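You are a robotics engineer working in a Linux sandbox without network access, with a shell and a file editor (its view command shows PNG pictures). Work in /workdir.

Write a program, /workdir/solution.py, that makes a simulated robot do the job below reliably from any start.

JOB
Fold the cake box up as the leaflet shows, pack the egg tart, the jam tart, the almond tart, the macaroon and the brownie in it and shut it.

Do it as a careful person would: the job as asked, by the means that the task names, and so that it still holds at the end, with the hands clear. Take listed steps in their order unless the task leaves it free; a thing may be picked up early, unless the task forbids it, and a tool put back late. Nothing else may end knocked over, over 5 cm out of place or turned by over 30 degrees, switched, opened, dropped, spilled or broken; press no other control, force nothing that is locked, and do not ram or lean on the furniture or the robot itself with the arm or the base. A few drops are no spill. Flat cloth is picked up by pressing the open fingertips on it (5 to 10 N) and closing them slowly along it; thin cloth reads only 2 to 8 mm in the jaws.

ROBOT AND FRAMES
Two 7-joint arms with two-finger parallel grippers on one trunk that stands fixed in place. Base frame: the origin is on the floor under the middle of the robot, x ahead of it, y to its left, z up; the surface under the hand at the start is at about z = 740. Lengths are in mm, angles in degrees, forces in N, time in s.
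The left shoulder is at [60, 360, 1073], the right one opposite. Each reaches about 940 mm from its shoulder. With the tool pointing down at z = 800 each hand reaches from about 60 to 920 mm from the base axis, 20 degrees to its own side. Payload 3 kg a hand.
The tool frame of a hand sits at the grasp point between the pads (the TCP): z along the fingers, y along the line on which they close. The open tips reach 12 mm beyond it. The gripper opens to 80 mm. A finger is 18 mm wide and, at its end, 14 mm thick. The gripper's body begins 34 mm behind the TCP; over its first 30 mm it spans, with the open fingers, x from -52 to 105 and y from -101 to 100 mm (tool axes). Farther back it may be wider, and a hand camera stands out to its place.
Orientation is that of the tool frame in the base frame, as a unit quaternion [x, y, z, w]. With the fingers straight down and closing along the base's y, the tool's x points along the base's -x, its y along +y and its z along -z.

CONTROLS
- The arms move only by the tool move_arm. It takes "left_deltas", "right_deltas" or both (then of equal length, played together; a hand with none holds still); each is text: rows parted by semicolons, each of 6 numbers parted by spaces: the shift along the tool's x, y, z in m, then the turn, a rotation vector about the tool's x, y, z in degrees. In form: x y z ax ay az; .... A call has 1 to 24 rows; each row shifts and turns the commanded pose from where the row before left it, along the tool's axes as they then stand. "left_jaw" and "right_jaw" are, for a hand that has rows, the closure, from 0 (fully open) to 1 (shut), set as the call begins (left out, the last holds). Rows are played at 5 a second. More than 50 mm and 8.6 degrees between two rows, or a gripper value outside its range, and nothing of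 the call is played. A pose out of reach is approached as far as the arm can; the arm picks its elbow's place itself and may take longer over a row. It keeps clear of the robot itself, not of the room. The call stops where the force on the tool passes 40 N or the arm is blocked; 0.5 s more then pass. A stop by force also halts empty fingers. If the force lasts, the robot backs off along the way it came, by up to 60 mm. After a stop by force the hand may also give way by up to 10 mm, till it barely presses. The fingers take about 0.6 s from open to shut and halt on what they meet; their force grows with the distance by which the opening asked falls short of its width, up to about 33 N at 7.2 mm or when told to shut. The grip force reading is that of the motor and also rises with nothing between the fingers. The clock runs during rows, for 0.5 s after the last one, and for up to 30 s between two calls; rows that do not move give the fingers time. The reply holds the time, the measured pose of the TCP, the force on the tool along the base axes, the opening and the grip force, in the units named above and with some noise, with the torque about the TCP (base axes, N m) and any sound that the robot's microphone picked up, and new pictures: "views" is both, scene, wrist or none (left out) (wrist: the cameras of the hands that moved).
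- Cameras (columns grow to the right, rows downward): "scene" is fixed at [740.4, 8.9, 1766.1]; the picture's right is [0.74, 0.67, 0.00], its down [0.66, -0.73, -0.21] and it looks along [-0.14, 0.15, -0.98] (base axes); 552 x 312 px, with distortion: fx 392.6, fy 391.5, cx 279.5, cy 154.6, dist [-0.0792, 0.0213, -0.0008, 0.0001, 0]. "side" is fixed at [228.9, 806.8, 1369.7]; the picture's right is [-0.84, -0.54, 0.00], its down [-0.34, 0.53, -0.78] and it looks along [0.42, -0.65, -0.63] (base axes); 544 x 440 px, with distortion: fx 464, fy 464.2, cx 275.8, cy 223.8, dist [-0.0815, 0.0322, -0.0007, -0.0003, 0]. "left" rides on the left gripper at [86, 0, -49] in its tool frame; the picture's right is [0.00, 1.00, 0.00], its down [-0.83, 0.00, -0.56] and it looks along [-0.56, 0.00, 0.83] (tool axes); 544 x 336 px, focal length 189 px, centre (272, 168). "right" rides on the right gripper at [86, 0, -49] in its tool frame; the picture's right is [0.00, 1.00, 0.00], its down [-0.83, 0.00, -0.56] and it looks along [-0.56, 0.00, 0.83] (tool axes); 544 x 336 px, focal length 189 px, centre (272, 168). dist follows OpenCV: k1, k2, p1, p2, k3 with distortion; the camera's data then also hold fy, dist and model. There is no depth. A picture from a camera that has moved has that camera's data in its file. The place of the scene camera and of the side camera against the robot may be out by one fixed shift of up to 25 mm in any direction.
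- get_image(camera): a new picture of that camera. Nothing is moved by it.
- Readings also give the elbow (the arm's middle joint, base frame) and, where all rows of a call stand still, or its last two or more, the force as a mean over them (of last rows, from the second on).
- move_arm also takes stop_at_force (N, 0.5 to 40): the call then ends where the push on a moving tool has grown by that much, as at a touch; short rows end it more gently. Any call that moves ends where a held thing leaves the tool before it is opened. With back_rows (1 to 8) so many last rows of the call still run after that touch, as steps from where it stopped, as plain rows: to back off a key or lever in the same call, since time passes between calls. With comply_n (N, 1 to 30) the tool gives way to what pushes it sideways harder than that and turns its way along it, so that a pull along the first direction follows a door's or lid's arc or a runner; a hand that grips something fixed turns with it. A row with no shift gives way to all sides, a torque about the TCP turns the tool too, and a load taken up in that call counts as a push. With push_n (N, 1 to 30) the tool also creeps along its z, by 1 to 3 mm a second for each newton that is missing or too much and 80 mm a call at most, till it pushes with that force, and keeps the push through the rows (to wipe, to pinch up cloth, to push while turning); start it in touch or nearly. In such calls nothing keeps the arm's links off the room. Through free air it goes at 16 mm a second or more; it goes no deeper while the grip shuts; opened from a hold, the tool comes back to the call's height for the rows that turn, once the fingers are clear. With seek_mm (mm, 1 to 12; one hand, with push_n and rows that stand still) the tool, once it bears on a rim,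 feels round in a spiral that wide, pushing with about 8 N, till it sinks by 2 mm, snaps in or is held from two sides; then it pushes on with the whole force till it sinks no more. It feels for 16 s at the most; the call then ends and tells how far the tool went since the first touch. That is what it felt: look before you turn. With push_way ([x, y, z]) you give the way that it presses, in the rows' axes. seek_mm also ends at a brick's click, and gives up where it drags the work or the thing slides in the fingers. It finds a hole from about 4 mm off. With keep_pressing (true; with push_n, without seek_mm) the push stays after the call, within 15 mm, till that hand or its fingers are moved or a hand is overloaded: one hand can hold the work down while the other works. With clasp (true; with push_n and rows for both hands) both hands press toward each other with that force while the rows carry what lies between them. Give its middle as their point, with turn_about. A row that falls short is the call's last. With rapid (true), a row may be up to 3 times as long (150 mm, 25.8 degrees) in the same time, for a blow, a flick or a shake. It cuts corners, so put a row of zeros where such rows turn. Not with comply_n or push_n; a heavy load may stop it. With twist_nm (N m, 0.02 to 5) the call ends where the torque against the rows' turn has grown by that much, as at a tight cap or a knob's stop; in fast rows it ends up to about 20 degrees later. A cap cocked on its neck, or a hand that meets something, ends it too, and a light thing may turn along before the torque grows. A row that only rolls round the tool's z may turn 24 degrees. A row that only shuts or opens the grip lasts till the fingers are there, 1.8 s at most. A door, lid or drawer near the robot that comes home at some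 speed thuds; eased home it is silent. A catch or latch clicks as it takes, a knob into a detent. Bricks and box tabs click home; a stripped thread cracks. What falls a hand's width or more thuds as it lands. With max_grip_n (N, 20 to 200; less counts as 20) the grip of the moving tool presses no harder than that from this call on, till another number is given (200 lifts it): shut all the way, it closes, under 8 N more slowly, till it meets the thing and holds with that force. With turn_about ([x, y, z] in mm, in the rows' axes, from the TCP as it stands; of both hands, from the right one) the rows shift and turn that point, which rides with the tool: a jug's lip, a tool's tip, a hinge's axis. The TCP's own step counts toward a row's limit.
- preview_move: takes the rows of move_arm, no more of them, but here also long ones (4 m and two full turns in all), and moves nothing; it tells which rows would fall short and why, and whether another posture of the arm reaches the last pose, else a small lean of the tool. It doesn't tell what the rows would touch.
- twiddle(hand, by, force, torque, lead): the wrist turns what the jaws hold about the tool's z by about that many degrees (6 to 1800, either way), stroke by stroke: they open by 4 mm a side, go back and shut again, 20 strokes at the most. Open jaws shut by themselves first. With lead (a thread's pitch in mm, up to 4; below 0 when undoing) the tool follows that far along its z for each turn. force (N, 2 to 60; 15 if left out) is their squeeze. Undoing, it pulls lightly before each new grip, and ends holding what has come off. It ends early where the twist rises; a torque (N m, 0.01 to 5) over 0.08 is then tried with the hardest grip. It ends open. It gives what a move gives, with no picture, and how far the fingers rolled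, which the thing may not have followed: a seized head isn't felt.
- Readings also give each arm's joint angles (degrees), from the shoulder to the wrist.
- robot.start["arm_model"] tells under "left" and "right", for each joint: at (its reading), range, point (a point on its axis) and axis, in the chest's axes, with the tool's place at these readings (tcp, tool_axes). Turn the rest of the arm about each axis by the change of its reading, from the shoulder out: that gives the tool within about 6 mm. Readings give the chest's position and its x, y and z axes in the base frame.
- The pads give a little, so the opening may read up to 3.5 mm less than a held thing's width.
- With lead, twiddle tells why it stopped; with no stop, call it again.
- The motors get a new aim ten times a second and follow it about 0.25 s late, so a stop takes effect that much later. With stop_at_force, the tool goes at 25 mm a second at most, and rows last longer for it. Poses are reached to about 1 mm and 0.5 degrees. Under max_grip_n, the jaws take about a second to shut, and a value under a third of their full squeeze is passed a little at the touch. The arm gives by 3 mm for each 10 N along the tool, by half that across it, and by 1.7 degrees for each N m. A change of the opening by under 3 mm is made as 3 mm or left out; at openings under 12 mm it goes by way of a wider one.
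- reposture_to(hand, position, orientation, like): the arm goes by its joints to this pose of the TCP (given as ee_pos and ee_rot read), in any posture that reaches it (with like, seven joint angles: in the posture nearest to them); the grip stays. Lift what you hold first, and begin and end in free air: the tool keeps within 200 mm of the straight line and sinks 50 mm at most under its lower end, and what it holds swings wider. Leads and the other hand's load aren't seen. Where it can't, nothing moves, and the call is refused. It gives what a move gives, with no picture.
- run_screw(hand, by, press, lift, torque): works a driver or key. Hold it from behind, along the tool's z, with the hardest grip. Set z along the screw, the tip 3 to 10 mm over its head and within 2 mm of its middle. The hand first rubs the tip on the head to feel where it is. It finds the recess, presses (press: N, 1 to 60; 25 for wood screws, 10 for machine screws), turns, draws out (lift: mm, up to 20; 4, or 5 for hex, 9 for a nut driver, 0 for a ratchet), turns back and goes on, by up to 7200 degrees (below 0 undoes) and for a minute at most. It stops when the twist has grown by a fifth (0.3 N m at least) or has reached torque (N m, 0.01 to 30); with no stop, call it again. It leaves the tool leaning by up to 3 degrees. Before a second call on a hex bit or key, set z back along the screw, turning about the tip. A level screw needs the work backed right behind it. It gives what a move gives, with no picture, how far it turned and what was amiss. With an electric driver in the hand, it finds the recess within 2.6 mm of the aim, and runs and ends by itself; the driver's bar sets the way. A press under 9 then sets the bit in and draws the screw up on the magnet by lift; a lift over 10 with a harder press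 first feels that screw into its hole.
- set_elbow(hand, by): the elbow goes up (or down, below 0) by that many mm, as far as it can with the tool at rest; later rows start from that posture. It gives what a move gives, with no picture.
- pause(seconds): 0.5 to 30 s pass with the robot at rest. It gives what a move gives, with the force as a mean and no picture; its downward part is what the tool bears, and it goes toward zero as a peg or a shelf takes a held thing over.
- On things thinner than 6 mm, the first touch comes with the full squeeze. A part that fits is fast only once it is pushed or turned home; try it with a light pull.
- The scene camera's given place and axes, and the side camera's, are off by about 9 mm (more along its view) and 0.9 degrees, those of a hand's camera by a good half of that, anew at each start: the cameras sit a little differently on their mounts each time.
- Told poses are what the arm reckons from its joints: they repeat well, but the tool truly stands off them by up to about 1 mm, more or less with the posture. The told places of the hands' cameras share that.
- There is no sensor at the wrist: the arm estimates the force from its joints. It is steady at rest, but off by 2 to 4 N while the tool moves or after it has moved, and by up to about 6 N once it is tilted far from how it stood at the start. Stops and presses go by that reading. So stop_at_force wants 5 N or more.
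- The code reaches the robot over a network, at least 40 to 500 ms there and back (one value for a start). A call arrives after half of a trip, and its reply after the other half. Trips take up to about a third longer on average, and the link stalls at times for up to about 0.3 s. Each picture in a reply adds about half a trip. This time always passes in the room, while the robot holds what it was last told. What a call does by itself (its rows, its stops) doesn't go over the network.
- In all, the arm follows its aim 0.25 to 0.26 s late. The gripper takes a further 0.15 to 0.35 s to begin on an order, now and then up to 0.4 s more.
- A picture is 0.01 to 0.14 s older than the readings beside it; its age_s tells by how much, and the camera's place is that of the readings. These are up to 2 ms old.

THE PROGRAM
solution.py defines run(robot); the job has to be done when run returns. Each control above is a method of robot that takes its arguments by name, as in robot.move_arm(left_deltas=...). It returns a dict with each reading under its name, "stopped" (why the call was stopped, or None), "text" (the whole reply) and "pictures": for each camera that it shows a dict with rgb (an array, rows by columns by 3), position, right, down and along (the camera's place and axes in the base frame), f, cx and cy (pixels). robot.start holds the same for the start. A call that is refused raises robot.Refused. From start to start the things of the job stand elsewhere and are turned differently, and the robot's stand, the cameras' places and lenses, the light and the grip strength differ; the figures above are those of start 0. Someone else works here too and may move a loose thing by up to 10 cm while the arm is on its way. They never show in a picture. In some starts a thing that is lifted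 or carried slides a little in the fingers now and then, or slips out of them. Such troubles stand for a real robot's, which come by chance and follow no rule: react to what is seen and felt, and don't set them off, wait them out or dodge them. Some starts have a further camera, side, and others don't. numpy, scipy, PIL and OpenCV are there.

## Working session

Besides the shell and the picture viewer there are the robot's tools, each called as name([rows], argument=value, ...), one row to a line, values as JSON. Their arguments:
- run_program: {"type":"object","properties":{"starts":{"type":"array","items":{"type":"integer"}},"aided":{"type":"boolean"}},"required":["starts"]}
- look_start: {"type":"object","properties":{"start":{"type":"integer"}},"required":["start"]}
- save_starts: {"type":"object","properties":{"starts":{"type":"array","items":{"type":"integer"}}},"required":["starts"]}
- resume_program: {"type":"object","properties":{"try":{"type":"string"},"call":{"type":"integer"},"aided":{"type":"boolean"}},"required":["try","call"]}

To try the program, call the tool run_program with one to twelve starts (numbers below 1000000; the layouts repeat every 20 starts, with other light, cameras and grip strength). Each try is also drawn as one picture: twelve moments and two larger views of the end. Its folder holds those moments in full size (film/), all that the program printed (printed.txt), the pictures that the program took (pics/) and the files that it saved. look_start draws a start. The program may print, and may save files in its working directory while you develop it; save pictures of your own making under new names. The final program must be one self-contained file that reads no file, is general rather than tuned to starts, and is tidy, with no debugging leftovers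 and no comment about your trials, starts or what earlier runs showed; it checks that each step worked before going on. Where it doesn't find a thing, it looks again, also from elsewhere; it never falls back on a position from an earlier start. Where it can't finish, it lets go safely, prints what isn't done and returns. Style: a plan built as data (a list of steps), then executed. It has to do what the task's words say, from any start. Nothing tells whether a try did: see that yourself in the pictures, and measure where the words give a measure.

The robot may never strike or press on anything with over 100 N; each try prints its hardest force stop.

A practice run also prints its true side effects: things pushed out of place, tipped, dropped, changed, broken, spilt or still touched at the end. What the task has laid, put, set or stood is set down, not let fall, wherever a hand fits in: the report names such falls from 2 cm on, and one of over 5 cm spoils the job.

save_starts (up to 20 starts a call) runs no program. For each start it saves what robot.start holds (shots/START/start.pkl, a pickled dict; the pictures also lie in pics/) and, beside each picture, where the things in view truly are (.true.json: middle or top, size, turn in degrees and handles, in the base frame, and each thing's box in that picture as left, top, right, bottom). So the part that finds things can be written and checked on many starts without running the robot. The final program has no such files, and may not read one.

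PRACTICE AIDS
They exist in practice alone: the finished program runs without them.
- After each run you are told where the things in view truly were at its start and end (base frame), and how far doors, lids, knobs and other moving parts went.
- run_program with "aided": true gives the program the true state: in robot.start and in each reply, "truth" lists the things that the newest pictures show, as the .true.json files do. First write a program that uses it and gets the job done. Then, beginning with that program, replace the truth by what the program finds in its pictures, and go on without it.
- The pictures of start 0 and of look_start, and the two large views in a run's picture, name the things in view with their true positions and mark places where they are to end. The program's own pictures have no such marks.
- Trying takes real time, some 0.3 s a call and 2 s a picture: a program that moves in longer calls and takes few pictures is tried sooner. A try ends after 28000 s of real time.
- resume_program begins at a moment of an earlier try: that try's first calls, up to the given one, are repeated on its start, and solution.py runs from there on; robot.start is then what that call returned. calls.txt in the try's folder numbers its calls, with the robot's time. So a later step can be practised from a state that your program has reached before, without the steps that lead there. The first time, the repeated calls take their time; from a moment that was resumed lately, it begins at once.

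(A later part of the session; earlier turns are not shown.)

```bash
cd /workdir && cat src/f_job.py src/g_plan.py
```

```text
# ---------------------------------------------------------------- the job

PLACE = {"x": 8, "y": 8, "yaw": 3}
FRONT = ["front wall", "wall top", "inner wall"]
LID = ["back wall", "lid", "left lid wing", "right lid wing", "lid flap"]
SPRING_BACK = 0.575

# crease: (how far it is bent at first, how far at most, lowest, wanted and highest angle of rest)
Bend = namedtuple("Bend", "first most low wanted high")
BENDS = {
    **dict.fromkeys(["left side", "right side"], Bend(148, 162, 80, 85, 97)),
    **{name: Bend(163, 178, 77, 84, 100) for name in HINGES if name.endswith("ear")},
    **dict.fromkeys(["left lid wing", "right lid wing"], Bend(162, 176, 89, 94, 110)),
    "lid flap": Bend(120, 150, 60, 68, 85),
}


def carried_by(hinge):
    """The panels that turn with a hinge."""
    return [hinge] + [name for child in HINGES if MODEL[child].parent == hinge
                      for name in carried_by(child)]


class Job:
    def __init__(self, robot):
        self.arms = Arms(robot)
        self.box = dict.fromkeys(["x", "y", "yaw", *HINGES, *MOUNT["left"], *MOUNT["right"]], 0.0)
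        self.box["z"] = TABLE
        self.edge = self.board_side = None
        self.pastries = {}  # the foot point of each pastry that is not yet packed
        self.bent = {}  # how far each crease was last bent
        self.pinching = set()
        self.lid_propped = False

    # ------------------------------------------------------------ moving in the box frame

    def go(self, hand, *poses, **manner):
        p, R = frame_of(self.box)
        self.arms.move(hand, [Pose(p + R @ pose.p, R @ pose.R) for pose in poses], **manner)

    def in_box_frame(self, pose):
        p, R = frame_of(self.box)
        return Pose(R.T @ (pose.p - p), R.T @ pose.R)

    def at(self, hand):
        return self.in_box_frame(self.arms.aim[hand])

    def travel(self, hand, pose, opening=None):
        """Go to the pose over the top of the tray."""
        here = self.at(hand)
        over = [shifted(each, (CLEAR_HEIGHT - each.p[2]) * Z) for each in (here, pose)
                if each.p[2] < CLEAR_HEIGHT]
        self.go(hand, *over, pose, opening=opening)

    def park(self, hand, distance=235):
        side = SIDE_OF[hand]
        place = Pose(vec(0, distance * side, 190), attitude(side * Y, side * Y, 15))
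        if np.linalg.norm(self.at(hand).p - place.p) > 25:
            self.travel(hand, place)

    def pressed(self, hand, pose, depth):
        """The pose that presses straight down, at about 2 N a mm, as the arm gives."""
        outward = unit((pose.p - self.in_box_frame(Pose(SHOULDER[hand], pose.R)).p) * (1, 1, 0))
        return shifted(pose, -depth * (Z + 0.25 * outward))

    def pinch(self, hand, side, y, lean=20, out=0):
        """Take hold of a side wall from above."""
        toward = SIDE_OF[hand] * Y
        grip = Pose(vec(side * (86.5 + out), y, PINCH_HEIGHT), attitude(toward, toward, lean))
        self.travel(hand, drawn_back(grip, 45), opening=44)
        self.go(hand, grip, step=12)
        self.pinching.add(hand)
        self.go(hand, grip, grip, grip, grip, opening=0)
        if not 0.5 < self.arms.opening(hand) < 12 and self.arms.reply[f"{hand}_grasp_force"] < 0:
            raise Trouble("the side wall is not in the fingers")

    def heave(self, hand, height):
        """Hold the pinched wall this far above the table; below 0, press it down."""
        here = self.at(hand)
        levels = [0, height] if height < 0 < here.p[2] - PINCH_HEIGHT - 3 else [height]
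        self.go(hand, *(shifted(here, (PINCH_HEIGHT + z - here.p[2]) * Z) for z in levels), step=6)

    def slide(self, hand, x, y, yaw=0):
        """Slide the box by its pinched wall."""
        self.heave(hand, 1)
        grip = self.at(hand)
        self.box.update(x=x, y=y, yaw=yaw)
        self.go(hand, grip, step=10, swivel=2)

    def unpinch(self, hand):
        self.pinching.discard(hand)
        self.go(hand, self.at(hand), opening=40)
        self.go(hand, drawn_back(self.at(hand), 60), step=20)

    def let_go(self):
        """Put down what is held and take both hands clear."""
        for hand in ("right", "left"):
            self.arms.aim[hand] = self.arms.measured(hand)
            for move in (self.release, self.park):
                with suppress(Trouble, self.arms.robot.Refused):
                    move(hand)
        self.lid_propped = False

    def release(self, hand):
        if hand in self.pinching:
            self.heave(hand, 0)
            self.unpinch(hand)
        elif self.at(hand).p[2] < CLEAR_HEIGHT:
            opening = self.arms.opening(hand)
            self.go(hand, self.at(hand), opening=min(opening + 20, 80) if opening > 10 else None)
            self.go(hand, drawn_back(self.at(hand), 70), step=12)

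    # ------------------------------------------------------------ looking

    def picture(self, hand, x, y, z, camera=-X):
        self.travel(hand, Pose(vec(x, y, z), attitude(camera)))
        view = self.arms.view(hand)
        self.arms.aim[hand] = self.arms.measured(hand)
        return view

    def look(self, y=0, hand="left", **moved):
        """Find the box again; each keyword is a range in which a hinge may now stand."""
        self.look_for(y, hand, {name.replace("_", " "): span for name, span in moved.items()})

    def look_for(self, y, hand, moved):
        loose = {name for hinge in moved for name in carried_by(hinge)}
        steady = card([name for name in PANELS if name not in loose])
        for offset in (vec(0, 0, 0), vec(-30, 20 * SIDE_OF[hand], 70), vec(40, 0, 110)):
            view = self.picture(hand, *(vec(-45, y, self.headroom(y)) + offset))
            for lost in (False, True):
                box = dict(self.box)
                if lost:
                    search_place(box, view, steady, 120, 30)
                fit(box, [view], steady, PLACE, (10, 6, 3, 2))
                for hinges in self.search_order(moved):
                    ranges = {h: np.arange(moved[h][0], moved[h][1] + 1, 3.0 * len(hinges))
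                              for h in hinges}
                    search_values(box, [view], card(carried_by(hinges[0])), ranges, 1.5 * len(hinges))
                bent = {hinge: 4 for hinge in HINGES if box[hinge] != 0 or hinge in moved}
                fit(box, [view], card(PANELS), {**PLACE, **bent}, (5, 3, 2, 2))
                if agreement(box, [view], card(PANELS), least=100) > 0.7:
                    self.box = box
                    return view
        raise Trouble("the box is not to be made out")

    @staticmethod
    def search_order(moved):
        """The moved hinges in groups; those that follow each other closely are searched together."""
        pairs = [pair for pair in (("front wall", "inner wall"), ("back wall", "lid"))
                 if set(pair) <= set(moved)]
        return pairs + [(hinge,) for hinge in moved if not any(hinge in pair for pair in pairs)]

    def headroom(self, y):
        """A height for the looking hand that is clear of the lid."""
        frames = panel_frames(self.box)
        points = np.vstack([frames[name].p + MODEL[name].points @ frames[name].R.T for name in LID])
        points = (points - frame_of(self.box).p) @ frame_of(self.box).R
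        return max(165, np.max(points[np.abs(points[:, 1] - y) < 150, 2], initial=0) + 50)

    def find_blank(self):
        """Find the flat blank under the left hand, or else from further places."""
        blank = card(PANELS, outline_only=True)
        for place in (None, vec(480, 230, 1090), vec(600, 100, 1090), vec(450, 60, 1090)):
            if place is not None:
                self.arms.move("left", [Pose(place, attitude(-X))])
            view = self.arms.view("left")
            box = {**self.box, "x": view.tool.p[0] + 60, "y": view.tool.p[1] - 60, "yaw": 0.0}
            search_place(box, view, card(PANELS), 240, 40)
            fit(box, [view], blank, {**PLACE, **mount_errors("left")}, (12, 8, 4, 2))
            if agreement(box, [view], blank, least=100) > 0.6:
                self.box.update({key: box[key] for key in PLACE})
                return
        raise Trouble("the blank is not to be seen")

    def survey(self):
        """Calibrate both hand cameras on the blank; find the table's edge and the pastries."""
        self.find_blank()
        self.park("right")
        left = [self.picture("left", *place) for place in
                ((-40, 150, 230, Y), (-60, 80, 230, -X), (-40, 30, 230, -Y))]
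        self.park("left")
        right = [self.picture("right", *place) for place in ((-70, -170, 210, -Y), (-80, -160, 190, -X))]
        blank = card(PANELS, outline_only=True)
        fit(self.box, left + right, blank, {**PLACE, **mount_errors("left"), **mount_errors("right")},
            (16, 12, 8, 4, 2, 2))
        if min(agreement(self.box, [view], blank) for view in left + right) < 0.7:
            raise Trouble("the pictures of the blank do not agree")
        self.edge = find_table_edge(self.box, left[::2])
        self.find_pastries()
        self.board_side = max(foot[1] for foot in self.pastries.values())
        self.park("right")

    def find_pastries(self):
        for x, y in ((-130, -260), (-30, -260), (-220, -260), (-100, -380)):
            place = vec(self.box["x"] + x, self.box["y"] + y, TABLE + 270)
            self.travel("right", self.in_box_frame(Pose(place, attitude(-X))))
            view = self.arms.view("right")
            for name in set(PASTRIES) - set(self.pastries):
                pastry = find_pastry(self.box, view, name, vec(place[0] + 90, place[1], BOARD), 220, 0.4)
                if pastry and all(np.linalg.norm(frame_of(pastry).p - foot) > 38
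                                  for foot in self.pastries.values()):
                    self.pastries[name] = frame_of(pastry).p
            if len(self.pastries) == len(PASTRIES):
                return
        raise Trouble(f"not to be seen: {', '.join(set(PASTRIES) - set(self.pastries))}")

    # ------------------------------------------------------------ creases

    def next_bend(self, name):
        """How far to bend this crease now, or None if it rests where it should."""
        bend, rest = BENDS[name], self.box[name]
        if rest > bend.high:
            raise Trouble(f"the {name} stands at {rest:.0f} degrees")
        if rest >= bend.low:
            return None
        if rest < 0.65 * bend.wanted or name not in self.bent:
            return bend.first
        return min(self.bent[name] + (bend.wanted - rest) / SPRING_BACK, bend.most)

    def stand_fork(self, hand, fold, lean, opening, depth):
        lever = (opening / 2 + FINGER * (lean > 0)) * cos(lean) - TIP * sin(lean)
        return self.pressed(hand, fork(fold, lean + 0.0032 * depth * lever, opening), depth)

    def drive_over(self, hand, name, fold, start, top):
        """With the fork standing and wide open, bend the flap to the top angle and let it back."""
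        lean_now, opening = fork_setting(fold, start)[0], 80
        for angle in (*np.arange(start, top), top):
            lean, wanted = fork_setting(fold, angle)
            if opening - wanted >= 3.3 or abs(lean - lean_now) > 3 or angle == top:
                lean_now, opening = lean, wanted if opening - wanted >= 3.1 else opening
                self.go(hand, self.stand_fork(hand, fold, lean, opening, 10),
                        opening=opening, step=8, swivel=4)
        self.bent[name] = top
        self.go(hand, self.stand_fork(hand, fold, lean_now, opening, 4), step=3)
        for angle in np.linspace(top, SPRING_BACK * top - 14, 5)[1:]:
            lean, opening = fork_setting(fold, angle)
            self.go(hand, self.stand_fork(hand, fold, lean, opening, 4), opening=opening, step=12)
        self.go(hand, *(shifted(self.at(hand), z * Z) for z in (4, 8, 14, 30, 55, 80)))

    def lift_hooked(self, hand, name, fold, top):
        """The outer finger is under the flap's edge: stand the fork up and bend the flap."""
        self.go(hand, hook(fold, fold.hinge - (fold.length - 8.5) * fold.inward + 23 * Z, -10),
                step=3, swivel=3)
        self.go(hand, self.stand_fork(hand, fold, -2, 80, 8), step=2, swivel=2)
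        self.drive_over(hand, name, fold, fold.leans[0][0] + 3, top)

    def bend_further(self, name, top):
        """Come down astride a flap that already stands, and bend it further."""
        fold = FOLDS[name]._replace(stand=50, leans=WIDE_LEANS)
        start = max(self.box[name] - 12, 45)
        lean = fork_setting(fold, start)[0]
        self.travel("left", shifted(fork(fold, lean, 80), 55 * Z - 6 * fold.inward), opening=80)
        self.go("left", shifted(fork(fold, lean, 80), 8 * Z - 6 * fold.inward), step=15)
        self.go("left", self.stand_fork("left", fold, lean, 80, 10), step=3)
        self.drive_over("left", name, fold, start, top)

    def settle(self, name, bend):
        """Call bend with a growing top angle until the crease rests where it should."""
        for _ in range(4):
            top = self.next_bend(name)
            if top is None:
                return
            bend(top)
        if self.next_bend(name):
            raise Trouble(f"the {name} springs back to {self.box[name]:.0f} degrees")

    # ------------------------------------------------------------ the sides

    def working_place(self):
        """Far enough from the pastries for a hand to come in low at the front."""
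        return np.clip(600, self.edge + 115, self.edge + 170), max(self.board_side + 297, 110)

    def packing_place(self):
        """Near enough for the right hand to reach all over the tray."""
        return np.clip(585, self.edge + 92, self.edge + 170), max(self.board_side + 170, 110)

    def drag_to_edge(self):
        """Drag the blank by the fingertips until the left side juts out over the table's edge."""
        for _ in range(5):
            dx = self.edge + 14 + 86.5 * cos(self.box["yaw"]) - self.box["x"]
            dy = self.working_place()[1] - self.box["y"]
            if -5 < dx < 4 and abs(dy) < 15:
                return
            way = np.array([(np.clip(dx, -abs(dy), 0), dy, 0), (dx, dy, 0)]) @ frame_of(self.box).R / 0.94
            press = tips_at(vec(0, 65, 3), attitude(Y))
            self.travel("left", shifted(press, 10 * Z), opening=0)
            self.go("left", shifted(press, -5 * Z), step=3)
            self.go("left", *(shifted(press, each - 5 * Z) for each in way), step=10)
            self.go("left", shifted(self.at("left"), 20 * Z), step=7)
            self.box.update(x=self.box["x"] + dx, y=self.box["y"] + dy)
            self.look(60)
        raise Trouble("the blank does not follow the fingers")

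    def fold_left_side(self):
        name = "left side"
        if self.box[name] > 50:
            return
        self.drag_to_edge()
        near = np.linalg.norm(frame_of(self.box).p - SHOULDER["left"]) < 440
        hand, other = ("right", "left") if near else ("left", "right")
        fold = FOLDS[name]._replace(camera=SIDE_OF[hand] * Y)
< truncated lines 303-406 >
...nder_panel(-1, top + 22 * X, angle, 40, 45)
                           for angle in np.linspace(last - 15, 100, 8)))
        self.go("right", shifted(self.at("right"), vec(0, -70, 30)), step=15)
        self.park("right", 235 + self.box["y"] - self.packing_place()[1])
        self.slide("left", *self.packing_place())
        self.unpinch("left")
        self.box["wall top"] = 52.0
        self.look(front_wall=(0, 90), inner_wall=(-50, 100))
        if self.box["front wall"] < 35 or sum(self.box[name] for name in FRONT) < 95:
            raise Trouble("the front wall is not up")

    def lock_front(self):
        """Press the inner wall down and squeeze it against the front wall: the tabs click in."""
        if self.box["inner wall"] > 70:
            return
        wall, elevation = self.box["front wall"], min(sum(self.box[name] for name in FRONT), 125)
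        pin = tips_at(vec(0, 215, 3), attitude(Y, Y, 12))
        self.travel("left", shifted(pin, 10 * Z), opening=0)
        self.go("left", self.pressed("left", pin, 6), step=4)
        y, z = on_inner_wall(wall, elevation)
        self.travel("right", astride_front(y - 10, z + 40, 54), opening=54)
        self.go("right", astride_front(y - 10, z + 4, 54), step=15)
        stages = [(wall, elevation), (68, 141), (76, 151), (83, 161), (87, 170), (88, 180), (88, 190)]
        self.go("right", *(astride_front(*on_inner_wall(*stage), 54) for stage in stages), step=4)
        for dip in (22, 35, 47, 58, 68, 78, 88):
            y = -84.8 + 38 * cos(dip) + HALF_CARD * sin(dip)
            z = 49.5 - 38 * sin(dip) + HALF_CARD * cos(dip)
            self.go("right", astride_front(y, z, y + 93.5), opening=y + 93.5, step=3)
        self.go("right", *[self.at("right")] * 4, opening=0)
        self.go("right", self.at("right"), opening=30)
        self.go("right", shifted(self.at("right"), 60 * Z), step=15)
        self.park("right")
        self.box["wall top"] = 82.0
        self.look(front_wall=(42, 96), inner_wall=(-20, 110))
        if self.box["front wall"] < 82 or self.box["inner wall"] < 70:
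            raise Trouble("the tabs are not in their slots")

    # ------------------------------------------------------------ the back wall and the lid

    def hold_tray(self):
        if "right" not in self.pinching:
            self.park("left")
            self.pinch("right", -1, -25, lean=30, out=2)
            self.heave("right", -5)

    def get_under_lid(self, x, y):
        """Lift the tray by a side wall and set it down with the lid on the left fingers."""
        self.hold_tray()
        entry = tips_at(vec(x, y, 9), attitude(-Y, Y, 50))
        self.travel("left", drawn_back(entry, 55), opening=0)
        self.heave("right", 44)
        self.go("left", entry, step=9)
        self.heave("right", -6)

    def raise_back(self):
        if self.box["back wall"] > 20:
            return
        self.get_under_lid(-50, 341)
        self.go("left", *lid_sweep(-50, [
            (2, 4, 195, 50), (18, 33, 192, 55), (28, 66, 188, 62), (28, 92, 175, 70),
            (32, 97, 110, 70), (42, 102, 60, 68), (56, 108, 32, 62), (72, 118, 14, 55),
            (84, 120, 0, 50), (91, 100, -6, 50), (70, 100, 10, 60), (45, 90, 60, 70),
            (35, 75, 170, 70), (20, 35, 235, 60)]))
        self.go("left", shifted(self.at("left"), 110 * Z))
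        self.box.update({"back wall": 36.0, "lid": 22.0})
        self.look(210, back_wall=(0, 60), lid=(0, 48))
        if self.box["back wall"] < 15:
            raise Trouble("the back wall is not up")

    def hook_lid_flap(self, name, top):
        """Hook a wing or the flap while the lid is in the air, then fold it with the lid pinned."""
        fold = FOLDS[name]
        wall, elevation = self.box["back wall"], self.box["back wall"] + self.box["lid"]

        def on_lid(wall, elevation, out):
            wide = fold._replace(stand=fold.stand - 3 - out)
            foot = wide.hinge + wide.stand * wide.inward + 2 * HALF_CARD * Z
            pose = swung(fork(wide, -22, 80), foot, X, 0.8 * max(elevation - 8, 0) * abs(fold.inward[1]))
            return shifted(pose, inside_lid(foot, wall, elevation) - foot)
        foot = fold.hinge + (fold.stand - 3) * fold.inward
        low = np.degrees(np.arcsin(33 / (foot - BACK_HINGE)[1]))
        lying = inside_lid(foot, wall, elevation)[2] < 42
        first = (low + 12, low + 12) if lying else (wall + 9, elevation + 17)
        self.travel("left", shifted(on_lid(*first, 15), 50 * Z), opening=80)
        if lying:
            self.heave("right", 45)
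        self.go("left", *(on_lid(*stage, 15) for stage in np.linspace(first, (low, low), 11)), step=17)
        self.go("left", on_lid(low, low, 0), step=5)
        if lying:
            self.heave("right", -5)
        self.lift_hooked("left", name, fold, top)

    def fold_lid_flap(self, name):
        def bend(top):
            self.hold_tray()
            if self.box[name] < 45:
                self.hook_lid_flap(name, top)
            else:
                self.bend_further(name, top)
            self.box.update({"back wall": 2.0, "lid": 4.0, name: SPRING_BACK * top})
            self.look_for(210, "left", {"back wall": (0, 24), "lid": (0, 24), name: (0, 120)})
        self.settle(name, bend)

    def prop_lid(self):
        """Leave the left fingers under the lid, so that the filled tray need not be lifted."""
        self.get_under_lid(-30, 296)
        self.unpinch("right")
        self.lid_propped = True
        self.look(-40, "right", back_wall=(0, 12), lid=(0, 12))

    # ------------------------------------------------------------ the pastries

    def over(self, foot, camera, height):
        """The right hand above a pastry; it leans a little where the arm is stretched."""
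        back = (SHOULDER["right"] - foot) * (1, 1, 0)
        lean = np.clip((np.linalg.norm(back) - 778) / 3.2, 0, 15)
        return Pose(foot + (22 + height) * Z, attitude(heading(camera), unit(back), lean))

    def in_tray(self, foot):
        return np.all(np.abs(self.in_box_frame(Pose(foot, np.eye(3))).p[:2]) < 80)

    def spot(self, name, view, around, span):
        """The pastry in this view, standing on the board, on the table or in the box."""
        pastry = find_pastry(self.box, view, name, around, span)
        if pastry:
            fit(pastry, [view], outline(name), {"x": 8, "y": 8, "z": 6, "yaw": 5}, (3, 2, 2))
            level = (TABLE + 2 * HALF_CARD if self.in_tray(frame_of(pastry).p)
                     else BOARD if pastry["z"] > TABLE + 3 else TABLE)
            sight = frame_of(pastry).p + PASTRIES[name].height * Z - view.camera(pastry).p
            pastry.update(zip("xyz", frame_of(pastry).p + sight * (level - pastry["z"]) / sight[2]))
            fit(pastry, [view], outline(name), {"x": 5, "y": 5, "yaw": 5}, (3, 2))
        return pastry

    def find_again(self, name):
        """Look for the pastry where it was last seen, then from further off."""
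        last = self.pastries[name]
        for offset, camera, span in (((0, 0, 100), 200, 110), ((0, 0, 200), 250, 200),
                                     ((-70, 90, 220), 180, 240), ((-40, -90, 220), 180, 240)):
            self.travel("right", self.in_box_frame(self.over(last + vec(*offset[:2], 0), camera, offset[2])))
            view = self.arms.view("right")
            for other, foot in self.pastries.items():
                seen = find_pastry(self.box, view, other, foot, 60, 0.5) if other != name else None
                if seen:
                    self.pastries[other] = frame_of(seen).p
            pastry = self.spot(name, view, last, span)
            if pastry:
                return pastry
        raise Trouble(f"the {name} is not to be seen")

    def grasp_heading(self, name, pastry):
        """The heading of the camera at which the fingers have the most room."""
        width, slot = PASTRIES[name].width, PASTRIES[name].slot[2] + self.box["yaw"]
        others = [foot for other, foot in self.pastries.items() if other != name]

        def merit(camera):
            fingers = frame_of(pastry).p + np.outer((1, -1), heading(camera + 90)) * (width / 2 + 13)
            room = min((np.linalg.norm(finger - foot) for finger in fingers for foot in others), default=99)
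            return min(room, 52) - 0.03 * abs(camera - slot)
        if name == "brownie":
            return max((180 + wrap(pastry["yaw"], 90) + turns for turns in (0, 90)), key=merit)
        return max(np.arange(130, 310, 10), key=merit)

    def held(self, name):
        """The pastry's foot point against the TCP, if the camera shows it between the fingers."""
        view = self.arms.view("right")
        foot = view.tool.p - 22 * Z
        pastry = {**self.box, **dict(zip("xyz", foot)),
                  "yaw": np.degrees(np.arctan2(view.tool.R[1, 0], view.tool.R[0, 0]))}
        fit(pastry, [view], outline(name), {"x": 3, "y": 3, "z": 2}, (10, 6, 3, 2))
        if colour_match(pastry, view, name, frame_of(pastry).p[None])[0] > 0.25:
            return frame_of(pastry).p - view.tool.p
        raise Trouble(f"the {name} is not in the fingers")

    def pick(self, name):
        width, grip = PASTRIES[name].width, PASTRIES[name].grip
        pastry = self.find_again(name)
        for _ in range(4):
            foot, camera = frame_of(pastry).p, self.grasp_heading(name, pastry)
            self.arms.move("right", [self.over(foot, camera, 65)], opening=width + 12)
            self.arms.move("right", [self.over(foot, camera, 42)])
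            pastry = self.spot(name, self.arms.view("right"), foot, 45) or self.find_again(name)
            self.pastries[name] = frame_of(pastry).p
            if np.linalg.norm(self.pastries[name] - foot) < 6:
                break
        else:
            raise Trouble(f"the {name} does not stay in one place")
        foot = self.pastries[name]
        if name == "brownie":
            camera += wrap(pastry["yaw"] - camera, 90)
        self.arms.move("right", [self.over(foot, camera, height) for height in (30, 0)], step=10)
        self.arms.move("right", [self.over(foot, camera, 0)] * 4, opening=grip)
        self.arms.move("right", [self.over(foot, camera, height) for height in (3, 8, 16, 24)])
        self.held(name)

    def pack(self, name):
        width, _, grip, _, (x, y, camera) = PASTRIES[name]
        self.pick(name)
        carry = Pose(vec(x, y, 84), attitude(heading(camera)))
        here = self.at("right")
        self.go("right", shifted(here, (84 - here.p[2]) * Z), step=10)
        self.go("right", carry, step=20, swivel=6)
        offset = frame_of(self.box).R.T @ self.held(name)
        down = Pose(vec(x, y, 2 * HALF_CARD + 1) - np.clip(offset, (-8, -8, -30), (8, 8, -21)), carry.R)
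        self.go("right", shifted(down, 35 * Z), down, step=9)
        self.go("right", down, down, opening=width + 3)
        self.pastries[name] = frame_of(self.box).p + frame_of(self.box).R @ vec(x, y, 2 * HALF_CARD)
        self.go("right", *(shifted(down, z * Z) for z in (8, 18, 30, 55, 90)))
        pastry = self.spot(name, self.arms.view("right"), self.pastries[name], 30)
        if not pastry or np.linalg.norm(frame_of(pastry).p - self.pastries[name]) > 7:
            raise Trouble(f"the {name} does not stand in its place")

    # ------------------------------------------------------------ shutting

    def shut(self):
        """Swing the lid over, push its flap in behind the front wall and press it home."""
        x = -30
        pin = tips_at(vec(-20, -88.5, 51.5) + 9 * vec(0, cos(35), sin(35)), attitude(-Y, -Y, 35))
        self.travel("right", shifted(pin, 8 * Z), opening=60)
        self.go("right", self.pressed("right", pin, 6), step=3)
        self.go("left", *lid_sweep(x, [(3, 5, 155, 50), (22, 35, 152, 55), (48, 68, 148, 62),
                                       (64, 89, 135, 70), (80, 108, 120, 68), (90, 128, 110, 57)]))
        self.go("right", shifted(pin, 5 * Z), step=4)
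        R = attitude(-Y, -Y, 30)

        def corner_at(y, z):
            return tips_at(vec(20, y, z) + 9 * R[:, 0], R)
        self.go("right", shifted(corner_at(-170, 70), 0 * Z), opening=0)
        self.go("left", *lid_sweep(x, [(90, 128, 110, 57), (90, 145, 110, 48), (90, 163, 110, 42)]))
        self.go("right", corner_at(-112, 78))
        self.go("right", corner_at(-100, 78), corner_at(-74.5, 68), step=4)
        self.go("left", *lid_sweep(x, [(90, 163, 110, 42), (90, 169, 110, 40)]), step=3)
        self.go("right", corner_at(-90, 66), step=4)
        self.go("right", corner_at(-170, 90))
        self.go("left", *lid_sweep(x, [(90, 169, 110, 40), (90, 181, 110, 40)]), step=3)
        self.go("left", *(shifted(self.at("left"), z * Z) for z in (3, 6, 12, 25, 50)))
        self.park("right")
        self.box.update({"back wall": 90.0, "lid": 88.0})
        self.look(back_wall=(66, 96), lid=(54, 96))
        self.park("left")
        if self.box["back wall"] + self.box["lid"] < 174:
            raise Trouble("the lid is not shut")


def mount_errors(hand):
    return dict(zip(MOUNT[hand], (8, 8, 8, 1, 1, 1)))


# ---------------------------------------------------------------- the plan

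Step = namedtuple("Step", "what action arguments")
EARS = ["left front ear", "right front ear", "right back ear", "left back ear"]
PLAN = [
    Step("find the blank, the table's edge and the pastries", Job.survey, ()),
    Step("fold up the left side", Job.fold_left_side, ()),
    Step("fold up the right side", Job.fold_right_side, ()),
    Step("slide the blank back onto the table", Job.move_to_work, ()),
    *(Step(f"set the {side} upright", Job.set_side_upright, (side,))
      for side in ("left side", "right side")),
    *(Step(f"fold in the {ear}", Job.fold_ear, (ear,)) for ear in EARS),
    Step("fold up the front wall", Job.raise_front, ()),
    Step("lock the inner wall's tabs", Job.lock_front, ()),
    Step("fold up the back wall", Job.raise_back, ()),
    *(Step(f"fold the {flap}", Job.fold_lid_flap, (flap,))
      for flap in ("left lid wing", "right lid wing", "lid flap")),
    Step("prop the lid on the left fingers", Job.prop_lid, ()),
    *(Step(f"pack the {name}", Job.pack, (name,)) for name in PASTRIES),
    Step("shut the lid", Job.shut, ()),
]
ATTEMPTS = 1


def carry_out(job, step):
    """Try a step a few times, letting go and looking afresh in between."""
    for attempt in range(ATTEMPTS):
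        try:
            if attempt:
                job.look_afresh()
            step.action(job, *step.arguments)
            return True
        except (Trouble, job.arms.robot.Refused) as trouble:
            print(f"Could not {step.what}: {trouble}")
            job.let_go()
    return False


def run(robot):
    job = Job(robot)
    for number, step in enumerate(PLAN):
        if not carry_out(job, step):
            print("Not done:", "; ".join(each.what for each in PLAN[number:]))
            return
    print("The box is folded, packed and shut.")
```

```bash
cd /workdir && sed -n 298,410p src/f_job.py
```

```text
            return
        self.drag_to_edge()
        near = np.linalg.norm(frame_of(self.box).p - SHOULDER["left"]) < 440
        hand, other = ("right", "left") if near else ("left", "right")
        fold = FOLDS[name]._replace(camera=SIDE_OF[hand] * Y)
        rim = fold.hinge - fold.length * fold.inward - 5.5 * Z
        self.park(other)
        self.travel(hand, shifted(hook(fold, rim - 9 * X, -20), 30 * Z), opening=80)
        self.go(hand, hook(fold, rim - 9 * X, -20), hook(fold, rim + 7 * X, -20), step=7)
        self.go(hand, self.stand_fork(hand, fold, -19, 80, 10), step=2.5)
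        self.go(hand, self.stand_fork(hand, fold, -2, 80, 10), step=2.5, swivel=2)
        self.drive_over(hand, name, fold, 23, BENDS[name].first)
        self.park("right")
        self.look(left_side=(0, 110))
        if self.box[name] < 60:
            raise Trouble("the left side is not up")

    def fold_right_side(self):
        """Tip the blank over the table's edge, so that a finger gets under the far side."""
        name, overhang = "right side", 40
        if self.box[name] > 50:
            return
        self.park("left")
        self.pinch("right", -1, -20)
        self.slide("right", self.edge + 86.5 - overhang, self.working_place()[1])
        self.box["left side"] = 90.0
        self.look(230)
        fold, grip = FOLDS[name], self.at("right")
        pivot = vec(self.edge - self.box["x"], 0, 0)
        rim = Pose(fold.hinge + (fold.length - 6) * X, grip.R)
        lever = rim.p[0] + 6 - pivot[0]
        high, low = np.degrees(46 / lever), np.degrees(28 / lever)
        under = hook(fold, swung(rim, pivot, -Y, low).p, -28)
        self.travel("left", shifted(under, 25 * X + 70 * Z), opening=80)
        self.go("right", swung(shifted(grip, -Z), pivot, -Y, high), step=3, swivel=3)
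        self.go("left", shifted(under, 25 * X), step=15)
        self.go("left", under, step=6)
        self.go("right", swung(shifted(grip, -Z), pivot, -Y, low - 1), step=3, swivel=3)
        self.unpinch("right")
        self.park("right")
        self.lift_hooked("left", name, fold, BENDS[name].first)
        self.look(left_side=(60, 110), right_side=(0, 110))
        if self.box[name] < 60:
            raise Trouble("the right side is not up")

    def move_to_work(self):
        self.park("right")
        self.pinch("left", -1, 70, out=3)
        self.slide("left", *self.working_place())
        self.unpinch("left")
        self.look()
        if np.linalg.norm(frame_of(self.box).p[:2] - self.working_place()) > 15:
            raise Trouble("the blank did not come along")

    def set_side_upright(self, name):
        def bend(top):
            self.bend_further(name, top)
            self.look_for(0, "left", {name: (50, 110)})
        self.settle(name, bend)

    # ------------------------------------------------------------ the ears and the front

    def fold_ear(self, name):
        """One hand holds the side wall, the other sweeps the ear round."""
        side, end = -1 if "left" in name else 1, -1 if "front" in name else 1
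        worker, holder = ("right", "left") if end < 0 else ("left", "right")

        def bend(top):
            self.park(worker)
            self.pinch(holder, side, 70 if end < 0 else -58)
            self.heave(holder, -3)
            start = self.box[name] - 35
            self.travel(worker, shifted(at_ear(side, end, start, gap=8), 30 * Z), opening=0)
            self.go(worker, at_ear(side, end, start, gap=8), step=15)
            angles = [*np.arange(start, top, 10), top, *np.linspace(top, 100, 6)[1:]]
            self.go(worker, *(at_ear(side, end, angle) for angle in angles),
                    *(shifted(at_ear(side, end, 100), z * Z) for z in (10, 25, 50, 75)))
            self.bent[name] = top
            if worker == "right":
                self.park("right")
            self.unpinch(holder)
            self.park("right")
            self.look_for(0, "left", {name: (0, 120)})
        self.settle(name, bend)

    def raise_front(self):
        """Raise the front wall and roll its top and the inner wall over, without locking them."""
        if self.box["inner wall"] > 70:
            return
        self.park("right")
        self.pinch("left", -1, 35)
        x, start = -62, max(self.box["front wall"] - 30, 12)
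        entry = under_panel(-1, FRONT_HINGE + x * X, start, 80, 50)
        if self.box["front wall"] < 30:
            entry = tips_at(vec(x, -185, 9), entry.R)
            self.heave("left", 38)
        self.travel("right", drawn_back(entry, 50), opening=0)
        self.go("right", entry, step=8)
        self.heave("left", -6)
        self.go("right", *(under_panel(-1, FRONT_HINGE + x * X, angle, 80, 50)
                           for angle in np.arange(start, 89, 4)))
        top = vec(x, -89, 50)
        for first, last in ((90, 185), (185, 205), (205, 225)):
            self.go("right", *(under_panel(-1, top + 0.2 * (angle - 90) * X, angle, 36,
                                           np.interp(angle, (90, 220), (50, 35)))
                               for angle in np.arange(first, last + 1, 5)))
            if self.arms.push("right") > 15:
                break
        self.go("right", *(under_panel(-1, top + 22 * X, angle, 40, 45)
                           for angle in np.linspace(last - 15, 100, 8)))
        self.go("right", shifted(self.at("right"), vec(0, -70, 30)), step=15)
        self.park("right", 235 + self.box["y"] - self.packing_place()[1])
        self.slide("left", *self.packing_place())
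```

```bash
cd /workdir && cat mock2.py kin.py; cat tools.py | head -80; cat vt.py
```

```text
"""dry run of the final-style program with ideal vision: python3 mock2.py layouts..."""
import sys,glob,numpy as np
import kin
from tools import load,truth
exec(''.join(open(f).read() for f in sorted(glob.glob('/workdir/src/[a-g]_*.py'))))
EDGE=dict(zip(range(20),[391,441,341,391,441,391,391,494,391,494,494,494,341,341,391,391,441,391,494,391]))
class M:
    class Refused(Exception): pass
    def __init__(s,st):
        s.q={h:np.array(st[h+'_joint angles'],float) for h in('left','right')}; s.T={h:kin.frames(h,s.q[h])[-1] for h in s.q}; s.op={'left':80,'right':80}
        s.n=0; s.t=0; s.start=s.rep(); s.bad={}; s.step=''
    def rep(s):
        d=dict(stopped=None,text='',clock=0)
        for h in s.q: d.update({h+'_ee_pos':s.T[h][:3,3].copy(),h+'_ee_rot':Rotation.from_matrix(s.T[h][:3,:3]).as_quat(),h+'_contact_force':np.zeros(3),h+'_opening':s.op[h],h+'_grasp_force':30})
        return d
    def move_arm(s,**k):
        s.n+=1; h='left' if 'left_deltas' in k else 'right'; r=np.array([[float(v) for v in r.split()] for r in k[h+'_deltas'].split(';')]); s.t+=len(r)*.2+.85
        if h+'_jaw' in k: s.op[h]=80*(1-k[h+'_jaw'])
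        worst=(999,); err=0; lim=(99,0); fl=(99,''); o='left' if h=='right' else 'right'; Co=None
        for i in range(len(r)):
            assert np.linalg.norm(r[i,:3])<=.05 and np.linalg.norm(r[i,3:])<=8.6,r[i]
            D=np.eye(4); D[:3,3]=r[i,:3]*1000; D[:3,:3]=Rotation.from_rotvec(r[i,3:],degrees=True).as_matrix(); s.T[h]=s.T[h]@D
            s.q[h],e,a=kin.ik(h,s.q[h],s.T[h][:3,3],s.T[h][:3,:3]); err=max(err,e,a); m=np.minimum(s.q[h]-kin.LO,kin.HI-s.q[h]); lim=min(lim,(round(m.min()),m.argmin()+1))
            if i%5==4 or i==len(r)-1 and len(r)>2:
                C=kin.cloud(h,s.q[h],s.op[h]); fl=min(fl,kin.floor(C))
                if np.linalg.norm(s.T[h][:3,3]-s.T[o][:3,3])<450: Co=Co or kin.cloud(o,s.q[o],s.op[o]); worst=min(worst,kin.clearance(C,Co))
        f=sys._getframe(1); lines=[]
        while f: 
            if f.f_code.co_filename=='<string>' and f.f_code.co_name not in('move','go','travel'): lines.append(f'{f.f_code.co_name}:{f.f_lineno}')
            f=f.f_back
        for bad,txt in((worst[0]<25,f'clear{worst}'),(err>1.5,f'err{err:.0f}'),(lim[0]<3,f'lim{lim[0]}j{lim[1]}'),(fl[0]<6,f'floor{fl}')):
            if bad: s.bad.setdefault((s.step,h[0],lines[0],txt[:3]),txt)
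        return s.rep()
def dry(n):
    st=load(n); T=truth(n); m=M(st); job=Job(m); b=T['cake box']; G=globals()
    feet={k:vec(*T[k]['centre'][:2],BOARD) for k in PASTRIES}
    Arms.view=lambda s,h:type('V',(),dict(tool=s.measured(h)))
    Job.find_blank=lambda s:s.box.update(x=b['centre'][0],y=b['centre'][1],yaw=b['yaw'])
    G['fit']=G['search_place']=lambda *a,**k:None; G['agreement']=lambda *a,**k:1; G['find_table_edge']=lambda *a:EDGE[n]
    G['find_pastry']=lambda st,v,name,*a:{**st,**dict(zip('xyz',job.pastries.get(name,feet[name]))),'yaw':T[name]['yaw']}
    Job.spot=lambda s,name,*a:find_pastry(s.box,0,name); Job.held=lambda s,name:vec(0,0,-22)
    def sv(box,views,shape,ranges,*a):
        for h in ranges:
            if h in job.bent: box[h]=job.bent[h]*(.52 if 'ear' in h else .535 if 'side' in h else .575)
            elif h=='front wall': box[h]=90 if box['wall top']>80 else 52
            elif h=='inner wall': box[h]=98 if box['wall top']>80 else 20
    G['search_values']=sv
    for s in PLAN:
        m.step=s.what[:22]; t=m.t; s.action(job,*s.arguments)
        if len(sys.argv)==2: print(s.what,round(m.t-t))
    print('layout',n,'edge',EDGE[n],'pmax',job.board_side,m.n,'calls',round(m.t),'s')
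    for k,v in m.bad.items(): print('   ',*k[:3],v)
for a in sys.argv[1:]: dry(int(a))
import numpy as np
from scipy.spatial.transform import Rotation as Rot
from scipy.spatial import cKDTree
from tools import load
AM=load(0)['arm_model']
DH=[(0,333,0),(0,0,-90),(0,316,90),(82.5,0,90),(-82.5,384,-90),(0,0,90),(88,0,90)]
def toq(h,r):
    r=np.array(r,float); s=-1 if h=='left' else 1
    return np.radians([s*r[0],r[1],s*r[2],-r[3],s*r[4],180-r[5],s*r[6]+45])
def frames(h,r):
    T=np.eye(4); T[:3,3]=[60,360 if h=='left' else -360,740]; out=[]
    for (a,d,al),q in zip(DH,toq(h,r)):
        ca,sa,c,s=np.cos(np.radians(al)),np.sin(np.radians(al)),np.cos(q),np.sin(q)
        T=T@np.array([[c,-s,0,a],[s*ca,c*ca,-sa,-d*sa],[s*sa,c*sa,ca,d*ca],[0,0,0,1]]); out.append(T)
    c,s=np.cos(np.radians(135)),np.sin(np.radians(135))
    out.append(T@np.array([[c,-s,0,0],[s,c,0,0],[0,0,1,207],[0,0,0,1]])); return out
LO,HI=np.array(AM['left']['range']).T
def ik(h,r,p,R,it=12):
    r=np.array(r,float); s=-1 if h=='left' else 1; sg=np.array([s,1,s,-1,s,-1,s])
    for _it in range(it):
        F=frames(h,r); T=F[-1]
        e=np.r_[(p-T[:3,3])/300,Rot.from_matrix(R@T[:3,:3].T).as_rotvec()]
        if np.abs(e).max()<3e-4: break
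        J=np.array([np.r_[np.cross(f[:3,2],T[:3,3]-f[:3,3])/300,f[:3,2]]*g for f,g in zip(F,sg)]).T
        free=np.ones(7)
        for _ in range(3):
            Jf=J*free; d=np.degrees(Jf.T@np.linalg.solve(Jf@Jf.T+1e-3*np.eye(6),e))
            bad=((r+d<LO)|(r+d>HI))&(free>0)
            if not bad.any(): break
            free[bad]=0
        if _it==0:
            N=np.eye(7)-np.linalg.pinv(J)@J; u=(2*r-LO-HI)/(HI-LO); d=d+np.clip(N@(-40*u**7-np.array([0,0,.08,0,0,0,0])*r),-3,3)
        r=np.clip(r+d*min(1,10/max(np.abs(d).max(),1e-9)),LO,HI)
    T=frames(h,r)[-1]
    return r,np.linalg.norm(p-T[:3,3]),np.degrees(Rot.from_matrix(R@T[:3,:3].T).magnitude())
def boxpts(lo,hi,st=9):
    g=[np.linspace(a,b,max(2,int(np.ceil((b-a)/st))+1)) for a,b in zip(lo,hi)]
    P=np.stack(np.meshgrid(*g),-1).reshape(-1,3); m=((P==np.array(lo,float))|(P==np.array(hi,float))).any(1); return P[m]
def cyl(a,b,r0,r1=None,st=12,cap=True):
    a,b=np.array(a,float),np.array(b,float); r1=r1 or r0; L=np.linalg.norm(b-a); z=(b-a)/L
    x=np.cross(z,[.3,.5,.81]); x/=np.linalg.norm(x); y=np.cross(z,x); P=[]
    def ring(c,r): t=np.linspace(0,2*np.pi,max(4,int(6.28*r/st)),endpoint=False); P.append(c+r*(np.outer(np.cos(t),x)+np.outer(np.sin(t),y)))
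    for u in np.linspace(0,1,int(L/st)+2): ring(a+(b-a)*u,r0+(r1-r0)*u)
    for c,r in ((a,r0),(b,r1)):
        for q in np.arange(1,r,st): ring(c,q)
    return np.vstack(P)
PARTS={'l2':(1,cyl((0,0,-60),(0,0,130),60)),'l3':(2,np.vstack([cyl((0,0,-316),(0,0,-60),60),cyl((82,-55,0),(82,110,0),58)])),
 'l4':(3,np.vstack([cyl((0,0,-55),(0,0,110),58),cyl((-82,30,0),(-82,124,0),56)])),
 'l5':(4,np.vstack([cyl((0,0,-264),(0,0,-200),56),cyl((0,10,-200),(0,85,-60),52,38),cyl((0,40,0),(0,125,0),50)])),
 'l6':(5,np.vstack([cyl((0,0,-44),(0,0,56),48),cyl((88,-51,0),(88,82,0),45),cyl((0,10,0),(88,20,0),48)])),
 'l7':(7,np.vstack([cyl((0,0,-155),(0,0,-100),45),boxpts((-30,0,-148),(30,88,-105))])),
 'hand':(7,np.vstack([boxpts((-21,-102,-60),(21,102,-34)),boxpts((-32,-102,-100),(32,102,-60))])),
 'cam':(7,np.vstack([boxpts((68,-16,-66),(105,16,-32)),cyl((30,0,-100),(86,0,-49),9)]))}
def cloud(h,r,op=0):
    F=frames(h,r); C={n:P@F[k][:3,:3].T+F[k][:3,3] for n,(k,P) in PARTS.items()}
    f=np.vstack([boxpts((-9,op/2,-6),(9,op/2+14,12.2),5),boxpts((-10.5,op/2+4,-34),(10.5,op/2+26,-18),7)]); f=np.vstack([f,f*[1,-1,1]])
    C['fing']=f@F[7][:3,:3].T+F[7][:3,3]; return C
def clearance(A,B):
    na=sum([[n]*len(p) for n,p in A.items()],[]); nb=sum([[n]*len(p) for n,p in B.items()],[])
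    d,j=cKDTree(np.vstack(list(B.values()))).query(np.vstack(list(A.values())),distance_upper_bound=120); i=d.argmin()
    return (round(d[i]),na[i],nb[j[i]]) if np.isfinite(d[i]) else (120,'','')
def floor(A):
    n=min((k for k in A if k!='fing'),key=lambda k:A[k][:,2].min()); return round(A[n][:,2].min()-740),n
def reach(h,p,R,r=None,n=15):
    from scipy.spatial.transform import Slerp
    r=np.array(AM[h]['at'] if r is None else r,float); T=frames(h,r)[-1]; sl=Slerp([0,1],Rot.from_matrix([T[:3,:3],R]))
    for k in range(1,n+1): r,e,a=ik(h,r,T[:3,3]+(np.array(p)-T[:3,3])*k/n,sl(k/n).as_matrix())
    return r,e,a
if __name__=='__main__':
    np.set_printoptions(precision=1,suppress=True)
    for h in AM: T=frames(h,AM[h]['at'])[-1]; print(T[:3,3],np.array(AM[h]['tcp'])+[0,0,1073],T[:3,:3].T.round(2).tolist())
    print(reach('left',[639.8,59.7,900],np.diag([-1.,1,-1])),[21.5, 29.7, 6.5, 103.2, -4.5, 47.5, 30.3])
    print(frames('left',[-34.3, 31.9, 39.3, 115.4, -152.2, 32.7, -38.9])[-1][:3,3],[741.5, 320.3, 926.0])
    print(frames('right',[18.6, 68.2, 12.5, 59.4, 27.0, 59.7, 69.3])[-1][:3,3])
import numpy as np, cv2, pickle, json, glob, sys
def mosaic(ims, cols, out, scale=1.0, labels=None):
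    ims=[cv2.resize(i,None,fx=scale,fy=scale,interpolation=cv2.INTER_CUBIC if scale>1 else cv2.INTER_AREA) for i in ims]
    h=max(i.shape[0] for i in ims); w=max(i.shape[1] for i in ims)
    rows=(len(ims)+cols-1)//cols
    M=np.zeros((rows*h,cols*w,3),np.uint8)
    for k,i in enumerate(ims):
        r,c=divmod(k,cols); M[r*h:r*h+i.shape[0],c*w:c*w+i.shape[1]]=i
        if labels: cv2.putText(M,str(labels[k]),(c*w+4,r*h+16),0,0.55,(0,255,0),2)
    cv2.imwrite(out,M)
def load(s): return pickle.load(open(f'/workdir/shots/{s}/start.pkl','rb'))
def truth(s):
    T={}
    for f in glob.glob(f'/workdir/shots/{s}/pics/*.true.json'):
        for t in json.load(open(f))['things']: T[t['name']]=t
    return T
def ray(p,u,v):
    K=np.array([[p['f'],0,p['cx']],[0,p.get('fy',p['f']),p['cy']],[0,0,1.]])
    d=np.array(p.get('dist',np.zeros(5)),float)
    n=cv2.undistortPoints(np.array([[[u,v]]],float),K,d)[0,0]
    r=np.array(p['right'])*n[0]+np.array(p['down'])*n[1]+np.array(p['along'])
    return np.array(p['position'],float),r/np.linalg.norm(r)
def onz(p,u,v,z):
    o,r=ray(p,u,v); return o+r*(z-o[2])/r[2]
def tri(rays):
    A=sum(np.eye(3)-np.outer(r,r) for o,r in rays); b=sum((np.eye(3)-np.outer(r,r))@o for o,r in rays)
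    return np.linalg.solve(A,b)
def proj(p,X):
    X=np.atleast_2d(X)-np.array(p['position'])
    z=X@np.array(p['along']); x=X@np.array(p['right'])/z; y=X@np.array(p['down'])/z
    if 'dist' in p:
        k1,k2,p1,p2,k3=p['dist']; r2=x*x+y*y; s=1+k1*r2+k2*r2**2+k3*r2**3
        x,y=x*s+2*p1*x*y+p2*(r2+2*x*x), y*s+p1*(r2+2*y*y)+2*p2*x*y
    return np.stack([x*p['f']+p['cx'],y*p.get('fy',p['f'])+p['cy']],-1)
def pic(path):
    p=json.load(open(path.replace('.png','.json'))); p['bgr']=cv2.imread(path); p['rgb']=p['bgr'][:,:,::-1]; return p
def rect(p,c,yaw,xr,yr,z,sc):
    xs=np.arange(xr[0],xr[1],1/sc); ys=np.arange(yr[1],yr[0],-1/sc)
    X,Y=np.meshgrid(xs,ys); a=np.radians(yaw)
    W=np.stack([c[0]+X*np.cos(a)-Y*np.sin(a),c[1]+X*np.sin(a)+Y*np.cos(a),X*0+z],-1).reshape(-1,3)
    uv=proj(p,W).reshape(*X.shape,2).astype(np.float32)
    return cv2.remap(np.ascontiguousarray(p['rgb'][:,:,::-1]),uv[...,0],uv[...,1],cv2.INTER_CUBIC)
def ticks(im,xr,yr,sc,step=20):
    for x in range(int(np.ceil(xr[0]/step))*step,int(xr[1]),step):
        u=int((x-xr[0])*sc); cv2.line(im,(u,0),(u,12),(255,0,0),1); cv2.putText(im,str(x),(u-12,24),0,0.4,(255,0,0),1)
    for y in range(int(np.ceil(yr[0]/step))*step,int(yr[1]),step):
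        v=int((yr[1]-y)*sc); cv2.line(im,(0,v),(12,v),(255,0,0),1); cv2.putText(im,str(y),(14,v+4),0,0.4,(255,0,0),1)
    return im
"""offline vision helpers"""
import glob,json,time
exec(''.join(open(f).read() for f in sorted(glob.glob('/workdir/src/[abc]_*.py'))))
from tools import pic,load,truth,mosaic
np.set_printoptions(precision=2,suppress=True,linewidth=200)
CM=np.array([[0,1,0],[-.8271,0,-.562],[-.562,0,.8271]]).T
def mk(p,hand,opening=80):
    Rc=np.array([p[k] for k in('right','down','along')]).T; R=Rc@CM.T
    return View(hand,p,Pose(np.array(p['position'])-R@(86,0,-49),R),opening)
def vf(f,opening=80): return mk(pic(f),'left' if 'left' in f else 'right',opening)
def new(x,y,yaw): return dict(x=x,y=y,yaw=yaw,z=TABLE,**{k:0. for k in HINGES+MOUNT['left']+MOUNT['right']})
def draw(st,v,sc=2,shape=None,im=None):
    if im is None: im=cv2.resize(v.rgb[:,:,::-1].astype(np.uint8),None,fx=sc,fy=sc,interpolation=cv2.INTER_CUBIC)
    e=(shape or card(PANELS))(st,v); o,s=find_steps(e,2)
    for p,g in zip(e.pixels,(abs(o)<1.3)&(s>.06)): cv2.circle(im,tuple(int(a) for a in ((p+.5)*sc-.5)*16),16,(0,200,0) if g else (255,0,255),-1,cv2.LINE_AA,4)
    return im
def mfree(h): return dict(zip(MOUNT[h],[8,8,8,1,1,1]))
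```

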